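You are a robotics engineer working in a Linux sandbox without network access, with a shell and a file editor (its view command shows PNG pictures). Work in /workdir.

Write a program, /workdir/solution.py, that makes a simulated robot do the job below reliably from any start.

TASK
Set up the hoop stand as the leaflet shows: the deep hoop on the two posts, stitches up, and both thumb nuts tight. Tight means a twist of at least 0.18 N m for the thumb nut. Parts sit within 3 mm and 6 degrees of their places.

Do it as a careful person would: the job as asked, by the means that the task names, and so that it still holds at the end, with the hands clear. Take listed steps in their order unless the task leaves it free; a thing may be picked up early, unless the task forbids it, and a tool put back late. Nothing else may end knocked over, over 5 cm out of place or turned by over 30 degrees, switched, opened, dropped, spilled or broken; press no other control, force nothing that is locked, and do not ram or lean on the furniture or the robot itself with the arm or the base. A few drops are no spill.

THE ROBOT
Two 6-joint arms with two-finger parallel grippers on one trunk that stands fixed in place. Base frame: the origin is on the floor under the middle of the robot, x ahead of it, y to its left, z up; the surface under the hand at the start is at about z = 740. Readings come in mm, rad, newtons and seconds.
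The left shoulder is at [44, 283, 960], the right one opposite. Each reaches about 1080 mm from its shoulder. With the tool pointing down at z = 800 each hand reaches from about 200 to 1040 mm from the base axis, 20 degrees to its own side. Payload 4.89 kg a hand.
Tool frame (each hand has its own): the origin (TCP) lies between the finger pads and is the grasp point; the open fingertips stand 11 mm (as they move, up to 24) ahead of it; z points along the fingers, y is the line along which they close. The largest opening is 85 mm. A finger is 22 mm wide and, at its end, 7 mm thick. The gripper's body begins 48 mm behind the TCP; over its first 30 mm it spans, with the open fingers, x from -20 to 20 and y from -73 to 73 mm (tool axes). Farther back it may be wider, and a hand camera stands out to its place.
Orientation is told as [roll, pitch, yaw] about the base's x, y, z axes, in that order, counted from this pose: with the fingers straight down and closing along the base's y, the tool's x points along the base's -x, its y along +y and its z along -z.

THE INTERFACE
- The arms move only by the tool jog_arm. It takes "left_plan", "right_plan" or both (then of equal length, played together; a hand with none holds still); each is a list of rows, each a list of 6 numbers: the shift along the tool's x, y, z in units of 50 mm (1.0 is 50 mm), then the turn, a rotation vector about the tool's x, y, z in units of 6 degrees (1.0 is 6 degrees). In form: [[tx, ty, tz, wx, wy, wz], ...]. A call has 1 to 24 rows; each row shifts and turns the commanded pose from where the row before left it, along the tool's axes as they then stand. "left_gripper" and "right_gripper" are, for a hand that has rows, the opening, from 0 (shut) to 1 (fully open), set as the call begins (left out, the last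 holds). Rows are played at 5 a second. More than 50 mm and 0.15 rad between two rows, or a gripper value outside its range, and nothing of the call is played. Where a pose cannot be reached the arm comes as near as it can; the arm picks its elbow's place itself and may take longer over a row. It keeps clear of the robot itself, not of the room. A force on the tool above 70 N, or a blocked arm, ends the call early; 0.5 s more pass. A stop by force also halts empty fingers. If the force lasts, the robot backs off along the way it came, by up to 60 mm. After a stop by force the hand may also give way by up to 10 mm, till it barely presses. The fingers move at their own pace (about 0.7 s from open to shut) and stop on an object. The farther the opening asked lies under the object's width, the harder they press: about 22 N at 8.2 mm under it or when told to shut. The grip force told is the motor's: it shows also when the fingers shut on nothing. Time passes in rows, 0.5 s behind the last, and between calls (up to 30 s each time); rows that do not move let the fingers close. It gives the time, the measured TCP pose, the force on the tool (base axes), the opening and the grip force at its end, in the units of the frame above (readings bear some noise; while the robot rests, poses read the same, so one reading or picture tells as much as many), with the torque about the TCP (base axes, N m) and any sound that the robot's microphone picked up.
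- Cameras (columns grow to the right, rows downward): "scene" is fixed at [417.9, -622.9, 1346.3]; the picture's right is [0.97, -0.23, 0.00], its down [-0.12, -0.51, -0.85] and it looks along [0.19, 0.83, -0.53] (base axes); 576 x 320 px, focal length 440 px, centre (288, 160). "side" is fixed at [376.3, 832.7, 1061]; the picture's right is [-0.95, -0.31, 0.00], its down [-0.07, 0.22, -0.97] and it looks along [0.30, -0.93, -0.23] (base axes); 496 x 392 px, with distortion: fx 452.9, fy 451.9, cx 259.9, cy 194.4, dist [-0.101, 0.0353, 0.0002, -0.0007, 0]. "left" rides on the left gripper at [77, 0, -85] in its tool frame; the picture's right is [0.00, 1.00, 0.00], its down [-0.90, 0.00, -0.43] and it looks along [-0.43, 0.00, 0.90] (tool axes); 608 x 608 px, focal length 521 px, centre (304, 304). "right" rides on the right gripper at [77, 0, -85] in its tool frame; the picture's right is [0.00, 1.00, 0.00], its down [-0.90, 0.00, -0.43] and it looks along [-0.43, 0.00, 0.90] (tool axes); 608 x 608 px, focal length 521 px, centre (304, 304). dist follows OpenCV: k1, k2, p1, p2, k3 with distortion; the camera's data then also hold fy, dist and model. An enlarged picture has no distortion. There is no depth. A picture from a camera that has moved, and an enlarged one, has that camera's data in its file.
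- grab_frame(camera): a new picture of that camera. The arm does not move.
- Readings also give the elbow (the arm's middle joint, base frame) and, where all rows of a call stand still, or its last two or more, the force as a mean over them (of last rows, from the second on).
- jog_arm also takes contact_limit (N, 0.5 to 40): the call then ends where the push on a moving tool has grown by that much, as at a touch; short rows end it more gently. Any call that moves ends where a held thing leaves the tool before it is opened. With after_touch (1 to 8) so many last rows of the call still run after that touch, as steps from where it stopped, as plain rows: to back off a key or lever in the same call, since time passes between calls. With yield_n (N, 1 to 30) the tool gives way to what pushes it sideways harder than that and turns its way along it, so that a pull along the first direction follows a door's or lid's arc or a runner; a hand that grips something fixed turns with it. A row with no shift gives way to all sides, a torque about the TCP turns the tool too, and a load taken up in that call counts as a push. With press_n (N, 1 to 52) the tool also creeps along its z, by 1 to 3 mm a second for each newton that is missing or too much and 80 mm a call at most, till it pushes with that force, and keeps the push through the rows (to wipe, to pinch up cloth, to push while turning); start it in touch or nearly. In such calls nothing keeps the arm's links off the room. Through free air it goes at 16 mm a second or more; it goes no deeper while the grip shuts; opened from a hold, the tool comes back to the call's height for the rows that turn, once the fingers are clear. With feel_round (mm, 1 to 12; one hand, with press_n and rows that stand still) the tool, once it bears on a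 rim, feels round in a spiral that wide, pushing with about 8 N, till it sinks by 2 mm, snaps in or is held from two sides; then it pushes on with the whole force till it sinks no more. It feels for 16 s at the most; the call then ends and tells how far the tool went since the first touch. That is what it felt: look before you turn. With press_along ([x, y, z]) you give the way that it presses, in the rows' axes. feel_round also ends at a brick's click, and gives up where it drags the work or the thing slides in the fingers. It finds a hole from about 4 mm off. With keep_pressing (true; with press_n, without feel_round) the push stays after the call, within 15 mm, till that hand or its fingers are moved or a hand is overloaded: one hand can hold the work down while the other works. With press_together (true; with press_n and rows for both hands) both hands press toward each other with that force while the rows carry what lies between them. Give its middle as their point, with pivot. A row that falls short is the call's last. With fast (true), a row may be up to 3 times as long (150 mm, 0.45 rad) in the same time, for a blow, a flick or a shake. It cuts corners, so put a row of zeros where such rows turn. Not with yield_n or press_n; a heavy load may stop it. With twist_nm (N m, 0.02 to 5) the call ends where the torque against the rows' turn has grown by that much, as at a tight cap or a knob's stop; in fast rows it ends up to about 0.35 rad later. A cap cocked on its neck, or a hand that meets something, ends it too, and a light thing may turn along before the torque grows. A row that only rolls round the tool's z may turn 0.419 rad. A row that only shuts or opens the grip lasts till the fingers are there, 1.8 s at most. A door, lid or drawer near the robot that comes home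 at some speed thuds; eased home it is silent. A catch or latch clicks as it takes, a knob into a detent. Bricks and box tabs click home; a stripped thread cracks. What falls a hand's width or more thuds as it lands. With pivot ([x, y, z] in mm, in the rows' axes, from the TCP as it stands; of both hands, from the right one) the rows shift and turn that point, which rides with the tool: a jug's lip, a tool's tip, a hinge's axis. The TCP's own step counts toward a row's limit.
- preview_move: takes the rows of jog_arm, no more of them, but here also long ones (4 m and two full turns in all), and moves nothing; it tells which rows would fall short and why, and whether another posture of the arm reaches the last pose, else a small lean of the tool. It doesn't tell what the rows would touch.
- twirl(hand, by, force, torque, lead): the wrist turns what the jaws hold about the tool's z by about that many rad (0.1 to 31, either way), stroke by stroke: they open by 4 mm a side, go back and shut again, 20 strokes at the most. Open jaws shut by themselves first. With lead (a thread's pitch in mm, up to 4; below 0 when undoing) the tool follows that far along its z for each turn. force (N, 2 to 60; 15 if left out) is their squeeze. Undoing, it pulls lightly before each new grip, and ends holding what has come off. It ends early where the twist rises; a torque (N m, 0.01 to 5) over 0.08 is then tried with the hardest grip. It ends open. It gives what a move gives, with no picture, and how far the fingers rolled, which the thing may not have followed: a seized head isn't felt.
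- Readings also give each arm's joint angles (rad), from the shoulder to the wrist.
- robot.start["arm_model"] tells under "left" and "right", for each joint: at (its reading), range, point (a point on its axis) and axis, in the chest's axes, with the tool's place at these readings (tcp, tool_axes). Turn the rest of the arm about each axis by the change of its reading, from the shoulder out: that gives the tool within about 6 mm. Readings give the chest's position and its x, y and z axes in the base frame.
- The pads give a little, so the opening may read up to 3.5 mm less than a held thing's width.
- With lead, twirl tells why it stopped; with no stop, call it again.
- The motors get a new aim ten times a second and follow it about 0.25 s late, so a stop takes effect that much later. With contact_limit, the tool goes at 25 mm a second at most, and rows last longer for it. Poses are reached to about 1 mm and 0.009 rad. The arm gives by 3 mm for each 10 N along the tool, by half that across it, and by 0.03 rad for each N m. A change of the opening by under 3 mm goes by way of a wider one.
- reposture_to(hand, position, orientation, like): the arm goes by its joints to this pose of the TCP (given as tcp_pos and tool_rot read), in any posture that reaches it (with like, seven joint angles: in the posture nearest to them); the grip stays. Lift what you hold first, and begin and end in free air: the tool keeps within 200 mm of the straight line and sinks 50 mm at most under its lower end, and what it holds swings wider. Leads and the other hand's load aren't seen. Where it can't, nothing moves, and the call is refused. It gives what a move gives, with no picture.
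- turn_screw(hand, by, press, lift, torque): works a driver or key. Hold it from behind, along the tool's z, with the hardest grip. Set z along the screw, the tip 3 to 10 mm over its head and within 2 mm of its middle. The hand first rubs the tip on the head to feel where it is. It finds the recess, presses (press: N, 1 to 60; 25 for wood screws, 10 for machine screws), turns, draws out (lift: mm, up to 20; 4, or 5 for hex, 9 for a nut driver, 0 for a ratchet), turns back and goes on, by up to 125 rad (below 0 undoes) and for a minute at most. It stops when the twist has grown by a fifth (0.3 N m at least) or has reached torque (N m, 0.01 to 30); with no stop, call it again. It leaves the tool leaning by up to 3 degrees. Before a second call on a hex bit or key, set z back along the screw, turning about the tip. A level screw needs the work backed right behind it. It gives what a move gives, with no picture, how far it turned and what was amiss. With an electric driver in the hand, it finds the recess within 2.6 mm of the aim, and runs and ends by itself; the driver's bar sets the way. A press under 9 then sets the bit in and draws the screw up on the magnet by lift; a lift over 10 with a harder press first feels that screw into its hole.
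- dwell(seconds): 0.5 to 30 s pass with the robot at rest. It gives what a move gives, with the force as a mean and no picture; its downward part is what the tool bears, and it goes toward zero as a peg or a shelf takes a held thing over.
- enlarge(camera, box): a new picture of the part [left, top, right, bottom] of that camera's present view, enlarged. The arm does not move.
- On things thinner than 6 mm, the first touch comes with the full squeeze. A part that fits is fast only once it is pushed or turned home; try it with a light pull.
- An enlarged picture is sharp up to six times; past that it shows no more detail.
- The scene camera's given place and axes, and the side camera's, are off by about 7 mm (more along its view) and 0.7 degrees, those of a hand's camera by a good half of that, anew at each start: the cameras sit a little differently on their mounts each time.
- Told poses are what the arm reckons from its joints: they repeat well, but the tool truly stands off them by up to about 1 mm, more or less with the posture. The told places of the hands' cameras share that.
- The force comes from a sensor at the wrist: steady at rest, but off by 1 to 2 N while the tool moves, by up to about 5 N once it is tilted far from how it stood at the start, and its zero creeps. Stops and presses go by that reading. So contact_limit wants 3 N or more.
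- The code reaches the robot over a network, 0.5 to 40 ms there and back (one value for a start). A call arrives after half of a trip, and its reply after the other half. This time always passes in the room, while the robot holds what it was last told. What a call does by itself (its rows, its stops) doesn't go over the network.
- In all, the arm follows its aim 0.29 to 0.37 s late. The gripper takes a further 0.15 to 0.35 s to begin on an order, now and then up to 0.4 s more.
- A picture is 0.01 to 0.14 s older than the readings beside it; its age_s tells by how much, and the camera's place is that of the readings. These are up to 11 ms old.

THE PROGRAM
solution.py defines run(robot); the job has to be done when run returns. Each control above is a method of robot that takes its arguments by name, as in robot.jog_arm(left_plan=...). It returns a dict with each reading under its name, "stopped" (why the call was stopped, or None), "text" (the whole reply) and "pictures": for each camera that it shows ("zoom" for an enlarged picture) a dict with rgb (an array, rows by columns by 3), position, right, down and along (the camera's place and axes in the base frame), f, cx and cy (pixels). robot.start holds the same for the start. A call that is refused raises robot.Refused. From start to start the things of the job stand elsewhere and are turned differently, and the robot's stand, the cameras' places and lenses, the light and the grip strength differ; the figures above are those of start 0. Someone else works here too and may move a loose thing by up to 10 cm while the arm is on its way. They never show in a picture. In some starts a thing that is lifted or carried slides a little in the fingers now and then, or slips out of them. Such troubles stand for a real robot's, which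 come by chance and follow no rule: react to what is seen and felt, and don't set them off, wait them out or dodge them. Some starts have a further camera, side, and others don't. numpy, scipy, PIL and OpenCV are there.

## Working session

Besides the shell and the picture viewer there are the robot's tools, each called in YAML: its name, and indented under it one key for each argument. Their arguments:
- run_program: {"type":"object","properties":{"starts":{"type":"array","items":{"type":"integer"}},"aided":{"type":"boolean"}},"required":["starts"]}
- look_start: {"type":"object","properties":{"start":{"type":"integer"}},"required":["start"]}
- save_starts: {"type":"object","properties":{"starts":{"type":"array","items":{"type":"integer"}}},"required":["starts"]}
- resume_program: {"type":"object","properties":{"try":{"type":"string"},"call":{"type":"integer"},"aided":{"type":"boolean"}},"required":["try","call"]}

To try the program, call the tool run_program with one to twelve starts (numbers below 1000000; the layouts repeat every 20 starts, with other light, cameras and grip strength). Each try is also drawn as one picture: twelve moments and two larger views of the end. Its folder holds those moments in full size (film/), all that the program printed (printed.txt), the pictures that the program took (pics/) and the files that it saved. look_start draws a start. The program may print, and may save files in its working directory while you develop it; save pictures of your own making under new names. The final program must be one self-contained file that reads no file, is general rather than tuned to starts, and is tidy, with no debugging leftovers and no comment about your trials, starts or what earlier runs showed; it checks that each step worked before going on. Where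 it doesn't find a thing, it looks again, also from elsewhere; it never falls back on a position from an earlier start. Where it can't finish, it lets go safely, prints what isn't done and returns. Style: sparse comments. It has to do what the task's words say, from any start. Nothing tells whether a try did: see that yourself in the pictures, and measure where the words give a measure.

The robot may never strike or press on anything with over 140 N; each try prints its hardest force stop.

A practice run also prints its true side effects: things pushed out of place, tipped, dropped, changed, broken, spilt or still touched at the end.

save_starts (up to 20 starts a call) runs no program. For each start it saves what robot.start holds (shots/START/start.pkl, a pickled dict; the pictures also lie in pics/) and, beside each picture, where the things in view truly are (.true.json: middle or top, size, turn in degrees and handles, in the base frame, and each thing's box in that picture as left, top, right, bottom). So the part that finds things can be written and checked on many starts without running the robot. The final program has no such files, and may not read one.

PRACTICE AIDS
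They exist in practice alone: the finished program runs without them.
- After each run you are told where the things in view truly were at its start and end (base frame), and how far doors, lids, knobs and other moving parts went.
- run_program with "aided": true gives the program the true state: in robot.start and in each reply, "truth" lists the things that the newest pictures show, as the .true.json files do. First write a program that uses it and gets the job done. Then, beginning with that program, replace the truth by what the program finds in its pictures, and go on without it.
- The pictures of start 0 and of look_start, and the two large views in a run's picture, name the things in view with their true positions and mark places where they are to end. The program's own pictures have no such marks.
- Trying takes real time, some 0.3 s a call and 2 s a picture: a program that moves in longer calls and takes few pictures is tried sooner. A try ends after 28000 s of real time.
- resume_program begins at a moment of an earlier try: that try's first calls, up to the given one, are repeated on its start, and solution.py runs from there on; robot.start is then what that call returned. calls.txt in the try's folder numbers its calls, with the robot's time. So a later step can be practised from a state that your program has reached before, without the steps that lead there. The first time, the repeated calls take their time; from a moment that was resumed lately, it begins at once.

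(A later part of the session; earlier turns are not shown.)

View /workdir/dev/ends.png

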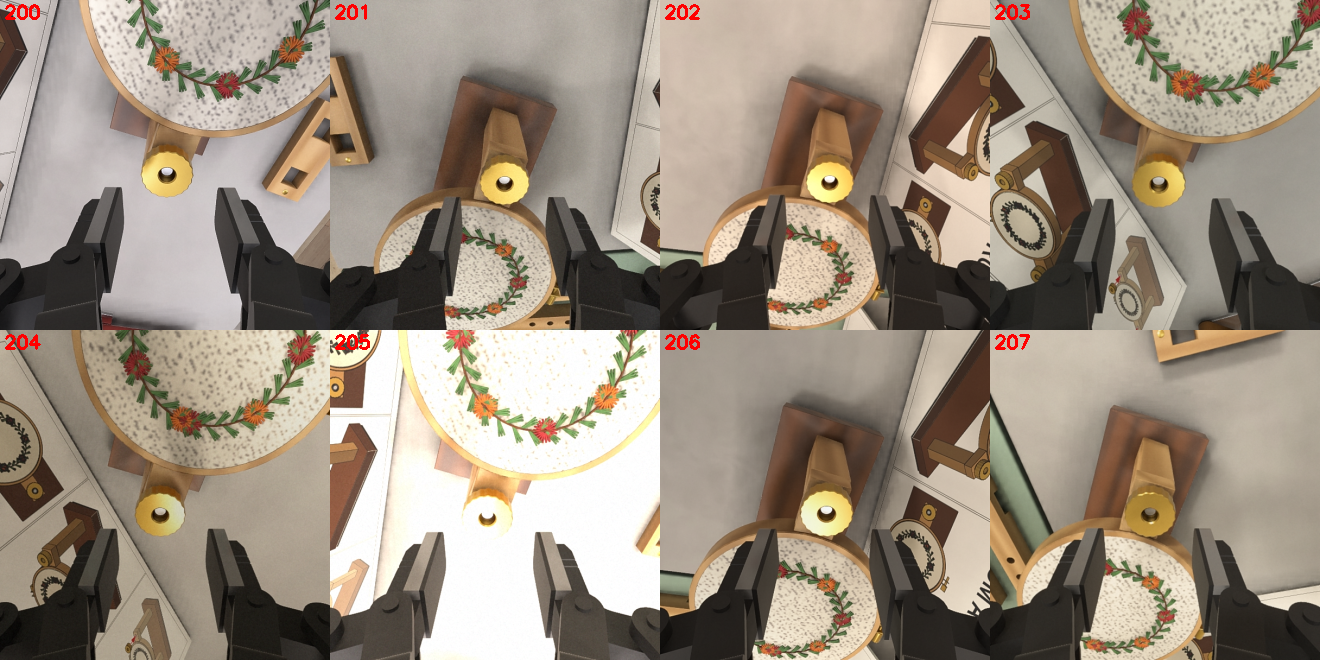

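run_program:
  starts: [208,209,210,211,212,213,214,215]

```text
start 208: the program ran to its end; ended at 930 s after 296 calls; force stops 0; side effects: none; picture: runs/035_start208/film.png
truly, at the start (base frame, mm): hoop stand base middle [640.0, -57.0, 755.0], turned -98.0 degrees; square post middle [525.0, 18.0, 803.0], turned -90.0 degrees; square post middle [525.0, -38.0, 803.0], turned -90.0 degrees; deep embroidery hoop middle [626.0, 163.0, 748.0], turned 5.0 degrees; thumb nut middle [499.0, -172.0, 747.0], turned -156.0 degrees; thumb nut middle [464.0, -3.0, 747.0], turned -179.0 degrees; notched arm middle [640.0, -327.0, 750.0], turned -180.0 degrees; notched arm middle [640.0, -269.0, 750.0], turned -180.0 degrees; bearing ring middle [515.0, -410.0, 745.0], turned -90.0 degrees; swift foot middle [685.0, -495.0, 789.0], turned -90.0 degrees; bearing ring middle [515.0, -480.0, 745.0], turned -90.0 degrees; red tape gun middle [664.0, 352.0, 769.0], turned 10.0 degrees; hoop stand leaflet middle [882.0, 14.0, 873.0], turned -94.0 degrees; skein swift leaflet middle [934.0, -475.0, 873.0], turned -90.0 degrees
truly, at the end (base frame, mm): hoop stand base middle [640.0, -57.0, 755.0], turned -98.0 degrees; square post middle [652.0, 30.0, 814.0], turned -100.0 degrees; square post middle [628.0, -143.0, 814.0], turned 80.0 degrees; deep embroidery hoop middle [645.0, -58.0, 863.0], turned -97.0 degrees; thumb nut middle [629.0, -143.0, 876.0], turned -112.0 degrees; thumb nut middle [652.0, 30.0, 876.0], turned -117.0 degrees; swift peg middle [535.0, -675.0, 786.0], turned -90.0 degrees; swift knob middle [515.0, -553.0, 752.0], turned -90.0 degrees; swift peg middle [585.0, -675.0, 786.0], turned -90.0 degrees; brown carton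 back bottom flap middle [536.0, 560.0, 751.0], turned to 0.0 degrees (shut 90.0, open 0.0); bearing ring middle [515.0, -480.0, 745.0], turned -90.0 degrees; brown carton left bottom flap middle [540.0, 730.0, 748.0], turned to 0.0 degrees (shut 90.0, open 0.0); swift peg middle [635.0, -675.0, 786.0], turned -90.0 degrees; bearing ring middle [515.0, -410.0, 745.0], turned -90.0 degrees; brown carton back wall middle [620.0, 560.0, 751.0], turned to 178.0 degrees (shut 90.0, open 0.0); brown carton right wall middle [620.0, 530.0, 744.0], turned to 2.0 degrees (shut 90.0, open 0.0)
truly, parts that move: brown carton back bottom flap turns from 90 (shut) to 0 (open) degrees: 0 at the start, 0 to 0 on the way, 0 at the end; brown carton left bottom flap turns from 90 (shut) to 0 (open) degrees: 0 at the start, 0 to 0 on the way, 0 at the end; brown carton back wall turns from 90 (shut) to 0 (open) degrees: 178 at the start, 178 to 178 on the way, 178 at the end; brown carton right wall turns from 90 (shut) to 0 (open) degrees: 2 at the start, 2 to 2 on the way, 2 at the end; brown carton left wall turns from 90 (shut) to 0 (open) degrees: 2 at the start, 2 to 2 on the way, 2 at the end; brown carton back top flap turns from 90 (shut) to 0 (open) degrees: 0 at the start, 0 to 0 on the way, 0 at the end
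The hoop stand is set up.

start 209: the program ran to its end; ended at 1236 s after 419 calls; force stops 0; side effects: none; picture: runs/035_start209/film.png
truly, at the start (base frame, mm): hoop stand base middle [525.0, -53.0, 755.0], turned 17.0 degrees; square post middle [425.0, 118.0, 803.0], turned -90.0 degrees; square post middle [425.0, 62.0, 803.0], turned -90.0 degrees; deep embroidery hoop middle [563.0, 221.0, 748.0], turned -7.0 degrees; thumb nut middle [551.0, 76.0, 747.0], turned 67.0 degrees; thumb nut middle [683.0, 6.0, 747.0], turned 40.0 degrees; notched arm middle [540.0, -169.0, 750.0], turned -180.0 degrees; notched arm middle [540.0, -227.0, 750.0], turned 180.0 degrees; hoop stand leaflet middle [819.0, 111.0, 873.0], turned -90.0 degrees; bearing ring middle [415.0, -310.0, 745.0], turned -90.0 degrees; swift foot middle [585.0, -395.0, 789.0], turned -90.0 degrees; red tape gun middle [564.0, 452.0, 769.0], turned 10.0 degrees; bearing ring middle [415.0, -380.0, 745.0], turned -90.0 degrees; swift knob middle [415.0, -453.0, 752.0], turned -90.0 degrees; skein swift leaflet middle [834.0, -375.0, 873.0], turned -90.0 degrees
truly, at the end (base frame, mm): hoop stand base middle [525.0, -53.0, 755.0], turned 17.0 degrees; square post middle [609.0, -28.0, 814.0], turned -165.0 degrees; square post middle [441.0, -78.0, 814.0], turned -166.0 degrees; deep embroidery hoop middle [523.0, -48.0, 863.0], turned 17.0 degrees; thumb nut middle [609.0, -28.0, 876.0], turned 155.0 degrees; thumb nut middle [442.0, -78.0, 876.0], turned 48.0 degrees; swift peg middle [435.0, -575.0, 786.0], turned -90.0 degrees; swift peg middle [485.0, -575.0, 786.0], turned -90.0 degrees; brown carton back bottom flap middle [436.0, 660.0, 751.0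], turned to 0.0 degrees (shut 90.0, open 0.0); swift peg middle [535.0, -575.0, 786.0], turned -90.0 degrees; swift knob middle [415.0, -453.0, 752.0], turned -90.0 degrees; brown carton back wall middle [520.0, 660.0, 751.0], turned to 178.0 degrees (shut 90.0, open 0.0); brown carton right wall middle [520.0, 630.0, 744.0], turned to 2.0 degrees (shut 90.0, open 0.0); swift peg middle [585.0, -575.0, 786.0], turned -90.0 degrees; brown carton left bottom flap middle [440.0, 830.0, 748.0], turned to 0.0 degrees (shut 90.0, open 0.0); bearing ring middle [415.0, -380.0, 745.0], turned -90.0 degrees
truly, parts that move: brown carton back bottom flap turns from 90 (shut) to 0 (open) degrees: 0 at the start, 0 to 0 on the way, 0 at the end; brown carton back wall turns from 90 (shut) to 0 (open) degrees: 178 at the start, 178 to 178 on the way, 178 at the end; brown carton right wall turns from 90 (shut) to 0 (open) degrees: 2 at the start, 2 to 2 on the way, 2 at the end; brown carton left bottom flap turns from 90 (shut) to 0 (open) degrees: 0 at the start, 0 to 0 on the way, 0 at the end; brown carton back top flap turns from 90 (shut) to 0 (open) degrees: 0 at the start, 0 to 0 on the way, 0 at the end; brown carton left wall turns from 90 (shut) to 0 (open) degrees: 2 at the start, 2 to 2 on the way, 2 at the end; brown carton right bottom flap turns from 90 (shut) to 0 (open) degrees: -0 at the start, -0 to -0 on the way, -0 at the end
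Setback: the left hand was stopped in row 14 (left hand): the held thing left the tool; the commanded pose is now the measured one.
Setback: the post does not sit in the fingers as it should.
The hoop stand is set up.

start 210: the program ran to its end; ended at 1313 s after 472 calls; force stops 0; side effects: none; picture: runs/035_start210/film.png
truly, at the start (base frame, mm): hoop stand base middle [707.0, -86.0, 755.0], turned 84.0 degrees; square post middle [525.0, 18.0, 803.0], turned -90.0 degrees; square post middle [525.0, -38.0, 803.0], turned -90.0 degrees; deep embroidery hoop middle [656.0, 151.0, 748.0], turned 6.0 degrees; thumb nut middle [533.0, -111.0, 747.0], turned 11.0 degrees; thumb nut middle [504.0, 95.0, 747.0], turned 68.0 degrees; notched arm middle [640.0, -327.0, 750.0], turned -180.0 degrees; notched arm middle [640.0, -269.0, 750.0], turned -180.0 degrees; bearing ring middle [515.0, -410.0, 745.0], turned -90.0 degrees; swift foot middle [685.0, -495.0, 789.0], turned -90.0 degrees; bearing ring middle [515.0, -480.0, 745.0], turned -90.0 degrees; red tape gun middle [664.0, 352.0, 769.0], turned 10.0 degrees; swift knob middle [515.0, -553.0, 752.0], turned -90.0 degrees; skein swift leaflet middle [934.0, -475.0, 873.0], turned -90.0 degrees
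truly, at the end (base frame, mm): hoop stand base middle [707.0, -86.0, 755.0], turned 84.0 degrees; square post middle [716.0, 1.0, 813.0], turned -99.0 degrees; square post middle [697.0, -174.0, 813.0], turned 82.0 degrees; deep embroidery hoop middle [712.0, -86.0, 863.0], turned -96.0 degrees; thumb nut middle [716.0, 1.0, 876.0], turned 60.0 degrees; thumb nut middle [697.0, -174.0, 876.0], turned -27.0 degrees; swift peg middle [535.0, -675.0, 786.0], turned -90.0 degrees; swift knob middle [515.0, -553.0, 752.0], turned -90.0 degrees; swift peg middle [585.0, -675.0, 786.0], turned -90.0 degrees; brown carton back bottom flap middle [536.0, 560.0, 751.0], turned to 0.0 degrees (shut 90.0, open 0.0); bearing ring middle [515.0, -480.0, 745.0], turned -90.0 degrees; brown carton left bottom flap middle [540.0, 730.0, 748.0], turned to 0.0 degrees (shut 90.0, open 0.0); swift peg middle [635.0, -675.0, 786.0], turned -90.0 degrees; bearing ring middle [515.0, -410.0, 745.0], turned -90.0 degrees; brown carton back wall middle [620.0, 560.0, 751.0], turned to 178.0 degrees (shut 90.0, open 0.0); brown carton left wall middle [620.0, 730.0, 748.0], turned to 2.0 degrees (shut 90.0, open 0.0)
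truly, parts that move: brown carton back bottom flap turns from 90 (shut) to 0 (open) degrees: 0 at the start, 0 to 0 on the way, 0 at the end; brown carton left bottom flap turns from 90 (shut) to 0 (open) degrees: 0 at the start, 0 to 0 on the way, 0 at the end; brown carton back wall turns from 90 (shut) to 0 (open) degrees: 178 at the start, 178 to 178 on the way, 178 at the end; brown carton left wall turns from 90 (shut) to 0 (open) degrees: 2 at the start, 2 to 2 on the way, 2 at the end; brown carton back top flap turns from 90 (shut) to 0 (open) degrees: 0 at the start, 0 to 0 on the way, 0 at the end
Setback: the post has slipped.
Setback: the post would not go on.
The hoop stand is set up.

start 211: the program ran to its end; ended at 924 s after 301 calls; force stops 0; side effects: none; picture: runs/035_start211/film.png
truly, at the start (base frame, mm): hoop stand base middle [664.0, 16.0, 755.0], turned 131.0 degrees; square post middle [475.0, 118.0, 803.0], turned -90.0 degrees; square post middle [475.0, 62.0, 803.0], turned -90.0 degrees; deep embroidery hoop middle [634.0, 257.0, 748.0], turned 9.0 degrees; thumb nut middle [517.0, 131.0, 747.0], turned 18.0 degrees; thumb nut middle [448.0, -120.0, 747.0], turned 62.0 degrees; red tape gun middle [614.0, 452.0, 769.0], turned 10.0 degrees; notched arm middle [590.0, -227.0, 750.0], turned 180.0 degrees; notched arm middle [590.0, -169.0, 750.0], turned -180.0 degrees; swift foot middle [635.0, -395.0, 789.0], turned -90.0 degrees; bearing ring middle [465.0, -310.0, 745.0], turned -90.0 degrees; brown carton right top flap middle [650.0, 630.0, 744.0], turned to -0.0 degrees (shut 90.0, open 0.0); skein swift leaflet middle [884.0, -375.0, 873.0], turned -90.0 degrees; bearing ring middle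 [465.0, -380.0, 745.0], turned -90.0 degrees; brown carton right wall middle [570.0, 630.0, 744.0], turned to 2.0 degrees (shut 90.0, open 0.0); brown carton back top flap middle [654.0, 660.0, 751.0], turned to 0.0 degrees (shut 90.0, open 0.0)
truly, at the end (base frame, mm): hoop stand base middle [664.0, 16.0, 755.0], turned 131.0 degrees; square post middle [607.0, 83.0, 813.0], turned 38.0 degrees; square post middle [721.0, -51.0, 813.0], turned -52.0 degrees; deep embroidery hoop middle [667.0, 19.0, 863.0], turned -49.0 degrees; thumb nut middle [721.0, -51.0, 876.0], turned -55.0 degrees; thumb nut middle [607.0, 83.0, 876.0], turned 156.0 degrees; swift peg middle [485.0, -575.0, 786.0], turned -90.0 degrees; swift peg middle [535.0, -575.0, 786.0], turned -90.0 degrees; brown carton back bottom flap middle [486.0, 660.0, 751.0], turned to 0.0 degrees (shut 90.0, open 0.0); swift peg middle [585.0, -575.0, 786.0], turned -90.0 degrees; swift knob middle [465.0, -453.0, 752.0], turned -90.0 degrees; brown carton back wall middle [570.0, 660.0, 751.0], turned to 178.0 degrees (shut 90.0, open 0.0); brown carton left bottom flap middle [490.0, 830.0, 748.0], turned to 0.0 degrees (shut 90.0, open 0.0); swift peg middle [635.0, -575.0, 786.0], turned -90.0 degrees; bearing ring middle [465.0, -380.0, 745.0], turned -90.0 degrees; brown carton left wall middle [570.0, 830.0, 748.0], turned to 2.0 degrees (shut 90.0, open 0.0)
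truly, parts that move: brown carton right top flap turns from 90 (shut) to 0 (open) degrees: -0 at the start, -0 to -0 on the way, -0 at the end; brown carton right wall turns from 90 (shut) to 0 (open) degrees: 2 at the start, 2 to 2 on the way, 2 at the end; brown carton back top flap turns from 90 (shut) to 0 (open) degrees: 0 at the start, 0 to 0 on the way, 0 at the end; brown carton back wall turns from 90 (shut) to 0 (open) degrees: 178 at the start, 178 to 178 on the way, 178 at the end; brown carton back bottom flap turns from 90 (shut) to 0 (open) degrees: 0 at the start, 0 to 0 on the way, 0 at the end; brown carton left bottom flap turns from 90 (shut) to 0 (open) degrees: 0 at the start, 0 to 0 on the way, 0 at the end; brown carton left wall turns from 90 (shut) to 0 (open) degrees: 2 at the start, 2 to 2 on the way, 2 at the end
The hoop stand is set up.

start 212: the program ran to its end; ended at 1069 s after 348 calls; force stops 0; side effects: none; picture: runs/035_start212/film.png
truly, at the start (base frame, mm): hoop stand base middle [658.0, 51.0, 755.0], turned -85.0 degrees; square post middle [575.0, 118.0, 803.0], turned -90.0 degrees; square post middle [575.0, 62.0, 803.0], turned -90.0 degrees; deep embroidery hoop middle [708.0, 260.0, 748.0], turned -1.0 degrees; thumb nut middle [813.0, -44.0, 747.0], turned -14.0 degrees; thumb nut middle [557.0, -16.0, 747.0], turned -27.0 degrees; bearing ring middle [565.0, -310.0, 745.0], turned -90.0 degrees; bearing ring middle [565.0, -380.0, 745.0], turned -90.0 degrees; notched arm middle [690.0, -227.0, 750.0], turned 180.0 degrees; notched arm middle [690.0, -169.0, 750.0], turned -180.0 degrees; red tape gun middle [714.0, 452.0, 769.0], turned 10.0 degrees; swift knob middle [565.0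, -453.0, 752.0], turned -90.0 degrees; swift foot middle [735.0, -395.0, 789.0], turned -90.0 degrees
truly, at the end (base frame, mm): hoop stand base middle [658.0, 51.0, 755.0], turned -85.0 degrees; square post middle [651.0, 139.0, 814.0], turned 2.0 degrees; square post middle [665.0, -37.0, 813.0], turned -87.0 degrees; deep embroidery hoop middle [663.0, 51.0, 863.0], turned -85.0 degrees; thumb nut middle [665.0, -37.0, 876.0], turned -72.0 degrees; thumb nut middle [651.0, 139.0, 876.0], turned -111.0 degrees; swift peg middle [585.0, -575.0, 786.0], turned -90.0 degrees; brown carton back bottom flap middle [586.0, 660.0, 751.0], turned to 0.0 degrees (shut 90.0, open 0.0); brown carton right bottom flap middle [590.0, 630.0, 744.0], turned to -0.0 degrees (shut 90.0, open 0.0); swift peg middle [635.0, -575.0, 786.0], turned -90.0 degrees; swift knob middle [565.0, -453.0, 752.0], turned -90.0 degrees; brown carton front bottom flap middle [586.0, 800.0, 742.0], turned to 0.0 degrees (shut 90.0, open 0.0); swift peg middle [685.0, -575.0, 786.0], turned -90.0 degrees; brown carton left bottom flap middle [590.0, 830.0, 748.0], turned to 0.0 degrees (shut 90.0, open 0.0)
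truly, parts that move: brown carton back bottom flap turns from 90 (shut) to 0 (open) degrees: 0 at the start, 0 to 0 on the way, 0 at the end; brown carton right bottom flap turns from 90 (shut) to 0 (open) degrees: -0 at the start, -0 to -0 on the way, -0 at the end; brown carton front bottom flap turns from 90 (shut) to 0 (open) degrees: 0 at the start, 0 to 0 on the way, 0 at the end; brown carton back top flap turns from 90 (shut) to 0 (open) degrees: 0 at the start, 0 to 0 on the way, 0 at the end; brown carton back wall turns from 90 (shut) to 0 (open) degrees: 178 at the start, 178 to 178 on the way, 178 at the end; brown carton left bottom flap turns from 90 (shut) to 0 (open) degrees: 0 at the start, 0 to 0 on the way, 0 at the end
Setback: the thumb nut is not where it was.
The hoop stand is set up.

start 213: the program ran to its end; ended at 1139 s after 322 calls; force stops 0; side effects: none; picture: runs/035_start213/film.png
truly, at the start (base frame, mm): hoop stand base middle [643.0, -58.0, 755.0], turned -89.0 degrees; square post middle [475.0, 18.0, 803.0], turned -90.0 degrees; square post middle [475.0, -38.0, 803.0], turned -90.0 degrees; deep embroidery hoop middle [621.0, 174.0, 748.0], turned 1.0 degrees; thumb nut middle [553.0, -92.0, 747.0], turned 27.0 degrees; thumb nut middle [467.0, -111.0, 747.0], turned -69.0 degrees; notched arm middle [590.0, -327.0, 750.0], turned 180.0 degrees; notched arm middle [590.0, -269.0, 750.0], turned -180.0 degrees; swift foot middle [635.0, -495.0, 789.0], turned -90.0 degrees; bearing ring middle [465.0, -410.0, 745.0], turned -90.0 degrees; red tape gun middle [614.0, 352.0, 769.0], turned 10.0 degrees; skein swift leaflet middle [884.0, -475.0, 873.0], turned -90.0 degrees; hoop stand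 leaflet middle [872.0, 24.0, 873.0], turned -90.0 degrees
truly, at the end (base frame, mm): hoop stand base middle [643.0, -58.0, 755.0], turned -89.0 degrees; square post middle [642.0, 30.0, 813.0], turned -92.0 degrees; square post middle [645.0, -146.0, 813.0], turned 89.0 degrees; deep embroidery hoop middle [648.0, -57.0, 863.0], turned -89.0 degrees; thumb nut middle [642.0, 30.0, 876.0], turned -5.0 degrees; thumb nut middle [645.0, -146.0, 876.0], turned -17.0 degrees; swift peg middle [485.0, -675.0, 786.0], turned -90.0 degrees; swift knob middle [465.0, -553.0, 752.0], turned -90.0 degrees; swift peg middle [535.0, -675.0, 786.0], turned -90.0 degrees; brown carton back bottom flap middle [486.0, 560.0, 751.0], turned to 0.0 degrees (shut 90.0, open 0.0); brown carton right bottom flap middle [490.0, 530.0, 744.0], turned to -0.0 degrees (shut 90.0, open 0.0); brown carton left bottom flap middle [490.0, 730.0, 748.0], turned to 0.0 degrees (shut 90.0, open 0.0); bearing ring middle [465.0, -480.0, 745.0], turned -90.0 degrees; swift peg middle [585.0, -675.0, 786.0], turned -90.0 degrees; brown carton back wall middle [570.0, 560.0, 751.0], turned to 178.0 degrees (shut 90.0, open 0.0); bearing ring middle [465.0, -410.0, 745.0], turned -90.0 degrees
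truly, parts that move: brown carton back bottom flap turns from 90 (shut) to 0 (open) degrees: 0 at the start, 0 to 0 on the way, 0 at the end; brown carton right bottom flap turns from 90 (shut) to 0 (open) degrees: -0 at the start, -0 to -0 on the way, -0 at the end; brown carton left bottom flap turns from 90 (shut) to 0 (open) degrees: 0 at the start, 0 to 0 on the way, 0 at the end; brown carton back wall turns from 90 (shut) to 0 (open) degrees: 178 at the start, 178 to 178 on the way, 178 at the end; brown carton right wall turns from 90 (shut) to 0 (open) degrees: 2 at the start, 2 to 2 on the way, 2 at the end; brown carton left wall turns from 90 (shut) to 0 (open) degrees: 2 at the start, 2 to 2 on the way, 2 at the end; brown carton back top flap turns from 90 (shut) to 0 (open) degrees: 0 at the start, 0 to 0 on the way, 0 at the end
The hoop stand is set up.

start 214: the program ran to its end; ended at 916 s after 316 calls; force stops 0; side effects: none; picture: runs/035_start214/film.png
truly, at the start (base frame, mm): hoop stand base middle [783.0, 49.0, 755.0], turned 12.0 degrees; square post middle [625.0, 68.0, 803.0], turned -90.0 degrees; square post middle [625.0, 12.0, 803.0], turned -90.0 degrees; deep embroidery hoop middle [760.0, 217.0, 748.0], turned 1.0 degrees; thumb nut middle [759.0, -102.0, 747.0], turned 29.0 degrees; thumb nut middle [621.0, 258.0, 747.0], turned 51.0 degrees; notched arm middle [740.0, -219.0, 750.0], turned -180.0 degrees; notched arm middle [740.0, -277.0, 750.0], turned 180.0 degrees; bearing ring middle [615.0, -360.0, 745.0], turned -90.0 degrees; bearing ring middle [615.0, -430.0, 745.0], turned -90.0 degrees; swift foot middle [785.0, -445.0, 789.0], turned -90.0 degrees; red tape gun middle [764.0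, 402.0, 769.0], turned 10.0 degrees
truly, at the end (base frame, mm): hoop stand base middle [783.0, 48.0, 755.0], turned 12.0 degrees; square post middle [698.0, 31.0, 814.0], turned -81.0 degrees; square post middle [869.0, 66.0, 814.0], turned -80.0 degrees; deep embroidery hoop middle [782.0, 54.0, 863.0], turned 12.0 degrees; thumb nut middle [869.0, 66.0, 876.0], turned 77.0 degrees; thumb nut middle [698.0, 31.0, 876.0], turned 38.0 degrees; swift peg middle [635.0, -625.0, 786.0], turned -90.0 degrees; swift knob middle [615.0, -503.0, 752.0], turned -90.0 degrees; brown carton back bottom flap middle [636.0, 610.0, 751.0], turned to 0.0 degrees (shut 90.0, open 0.0); brown carton right bottom flap middle [640.0, 580.0, 744.0], turned to -0.0 degrees (shut 90.0, open 0.0); swift peg middle [685.0, -625.0, 786.0], turned -90.0 degrees
truly, parts that move: brown carton back bottom flap turns from 90 (shut) to 0 (open) degrees: 0 at the start, 0 to 0 on the way, 0 at the end; brown carton right bottom flap turns from 90 (shut) to 0 (open) degrees: -0 at the start, -0 to -0 on the way, -0 at the end; brown carton right wall turns from 90 (shut) to 0 (open) degrees: 2 at the start, 2 to 2 on the way, 2 at the end; brown carton back top flap turns from 90 (shut) to 0 (open) degrees: 0 at the start, 0 to 0 on the way, 0 at the end; brown carton back wall turns from 90 (shut) to 0 (open) degrees: 178 at the start, 178 to 178 on the way, 178 at the end
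The hoop stand is set up.

start 215: the program ran to its end; ended at 1053 s after 347 calls; force stops 0; side effects: none; picture: runs/035_start215/film.png
truly, at the start (base frame, mm): hoop stand base middle [694.0, 3.0, 755.0], turned -106.0 degrees; square post middle [475.0, 68.0, 803.0], turned -90.0 degrees; square post middle [475.0, 12.0, 803.0], turned -90.0 degrees; deep embroidery hoop middle [600.0, 210.0, 748.0], turned 0.0 degrees; thumb nut middle [546.0, -37.0, 747.0], turned 19.0 degrees; thumb nut middle [523.0, -109.0, 747.0], turned -74.0 degrees; notched arm middle [590.0, -219.0, 750.0], turned -180.0 degrees; notched arm middle [590.0, -277.0, 750.0], turned 180.0 degrees; swift foot middle [635.0, -445.0, 789.0], turned -90.0 degrees; red tape gun middle [614.0, 402.0, 769.0], turned 10.0 degrees; bearing ring middle [465.0, -360.0, 745.0], turned -90.0 degrees; skein swift leaflet middle [884.0, -425.0, 873.0], turned -90.0 degrees; bearing ring middle [465.0, -430.0, 745.0], turned -90.0 degrees; hoop stand leaflet middle [884.0, 70.0, 873.0], turned -90.0 degrees; swift knob middle [465.0, -503.0, 752.0], turned -90.0 degrees; brown carton right bottom flap middle [490.0, 580.0, 744.0], turned to -0.0 degrees (shut 90.0, open 0.0)
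truly, at the end (base frame, mm): hoop stand base middle [694.0, 3.0, 755.0], turned -106.0 degrees; square post middle [718.0, 87.0, 813.0], turned 162.0 degrees; square post middle [670.0, -82.0, 813.0], turned -108.0 degrees; deep embroidery hoop middle [698.0, 1.0, 863.0], turned -106.0 degrees; thumb nut middle [718.0, 87.0, 876.0], turned 39.0 degrees; thumb nut middle [670.0, -82.0, 876.0], turned -43.0 degrees; swift peg middle [485.0, -625.0, 786.0], turned -90.0 degrees; swift peg middle [535.0, -625.0, 786.0], turned -90.0 degrees; brown carton back bottom flap middle [486.0, 610.0, 751.0], turned to 0.0 degrees (shut 90.0, open 0.0); swift knob middle [465.0, -503.0, 752.0], turned -90.0 degrees; brown carton right bottom flap middle [490.0, 580.0, 744.0], turned to -0.0 degrees (shut 90.0, open 0.0); swift peg middle [585.0, -625.0, 786.0], turned -90.0 degrees; brown carton front bottom flap middle [486.0, 750.0, 742.0], turned to 0.0 degrees (shut 90.0, open 0.0); brown carton left bottom flap middle [490.0, 780.0, 748.0], turned to 0.0 degrees (shut 90.0, open 0.0); brown carton back wall middle [570.0, 610.0, 751.0], turned to 178.0 degrees (shut 90.0, open 0.0); bearing ring middle [465.0, -430.0, 745.0], turned -90.0 degrees
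truly, parts that move: brown carton right bottom flap turns from 90 (shut) to 0 (open) degrees: -0 at the start, -0 to -0 on the way, -0 at the end; brown carton back bottom flap turns from 90 (shut) to 0 (open) degrees: 0 at the start, 0 to 0 on the way, 0 at the end; brown carton front bottom flap turns from 90 (shut) to 0 (open) degrees: 0 at the start, 0 to 0 on the way, 0 at the end; brown carton left bottom flap turns from 90 (shut) to 0 (open) degrees: 0 at the start, 0 to 0 on the way, 0 at the end; brown carton back wall turns from 90 (shut) to 0 (open) degrees: 178 at the start, 178 to 178 on the way, 178 at the end; brown carton right wall turns from 90 (shut) to 0 (open) degrees: 2 at the start, 2 to 2 on the way, 2 at the end; brown carton left wall turns from 90 (shut) to 0 (open) degrees: 2 at the start, 2 to 2 on the way, 2 at the end; brown carton back top flap turns from 90 (shut) to 0 (open) degrees: 0 at the start, 0 to 0 on the way, 0 at the end
Setback: the post has slipped.
The hoop stand is set up.
```

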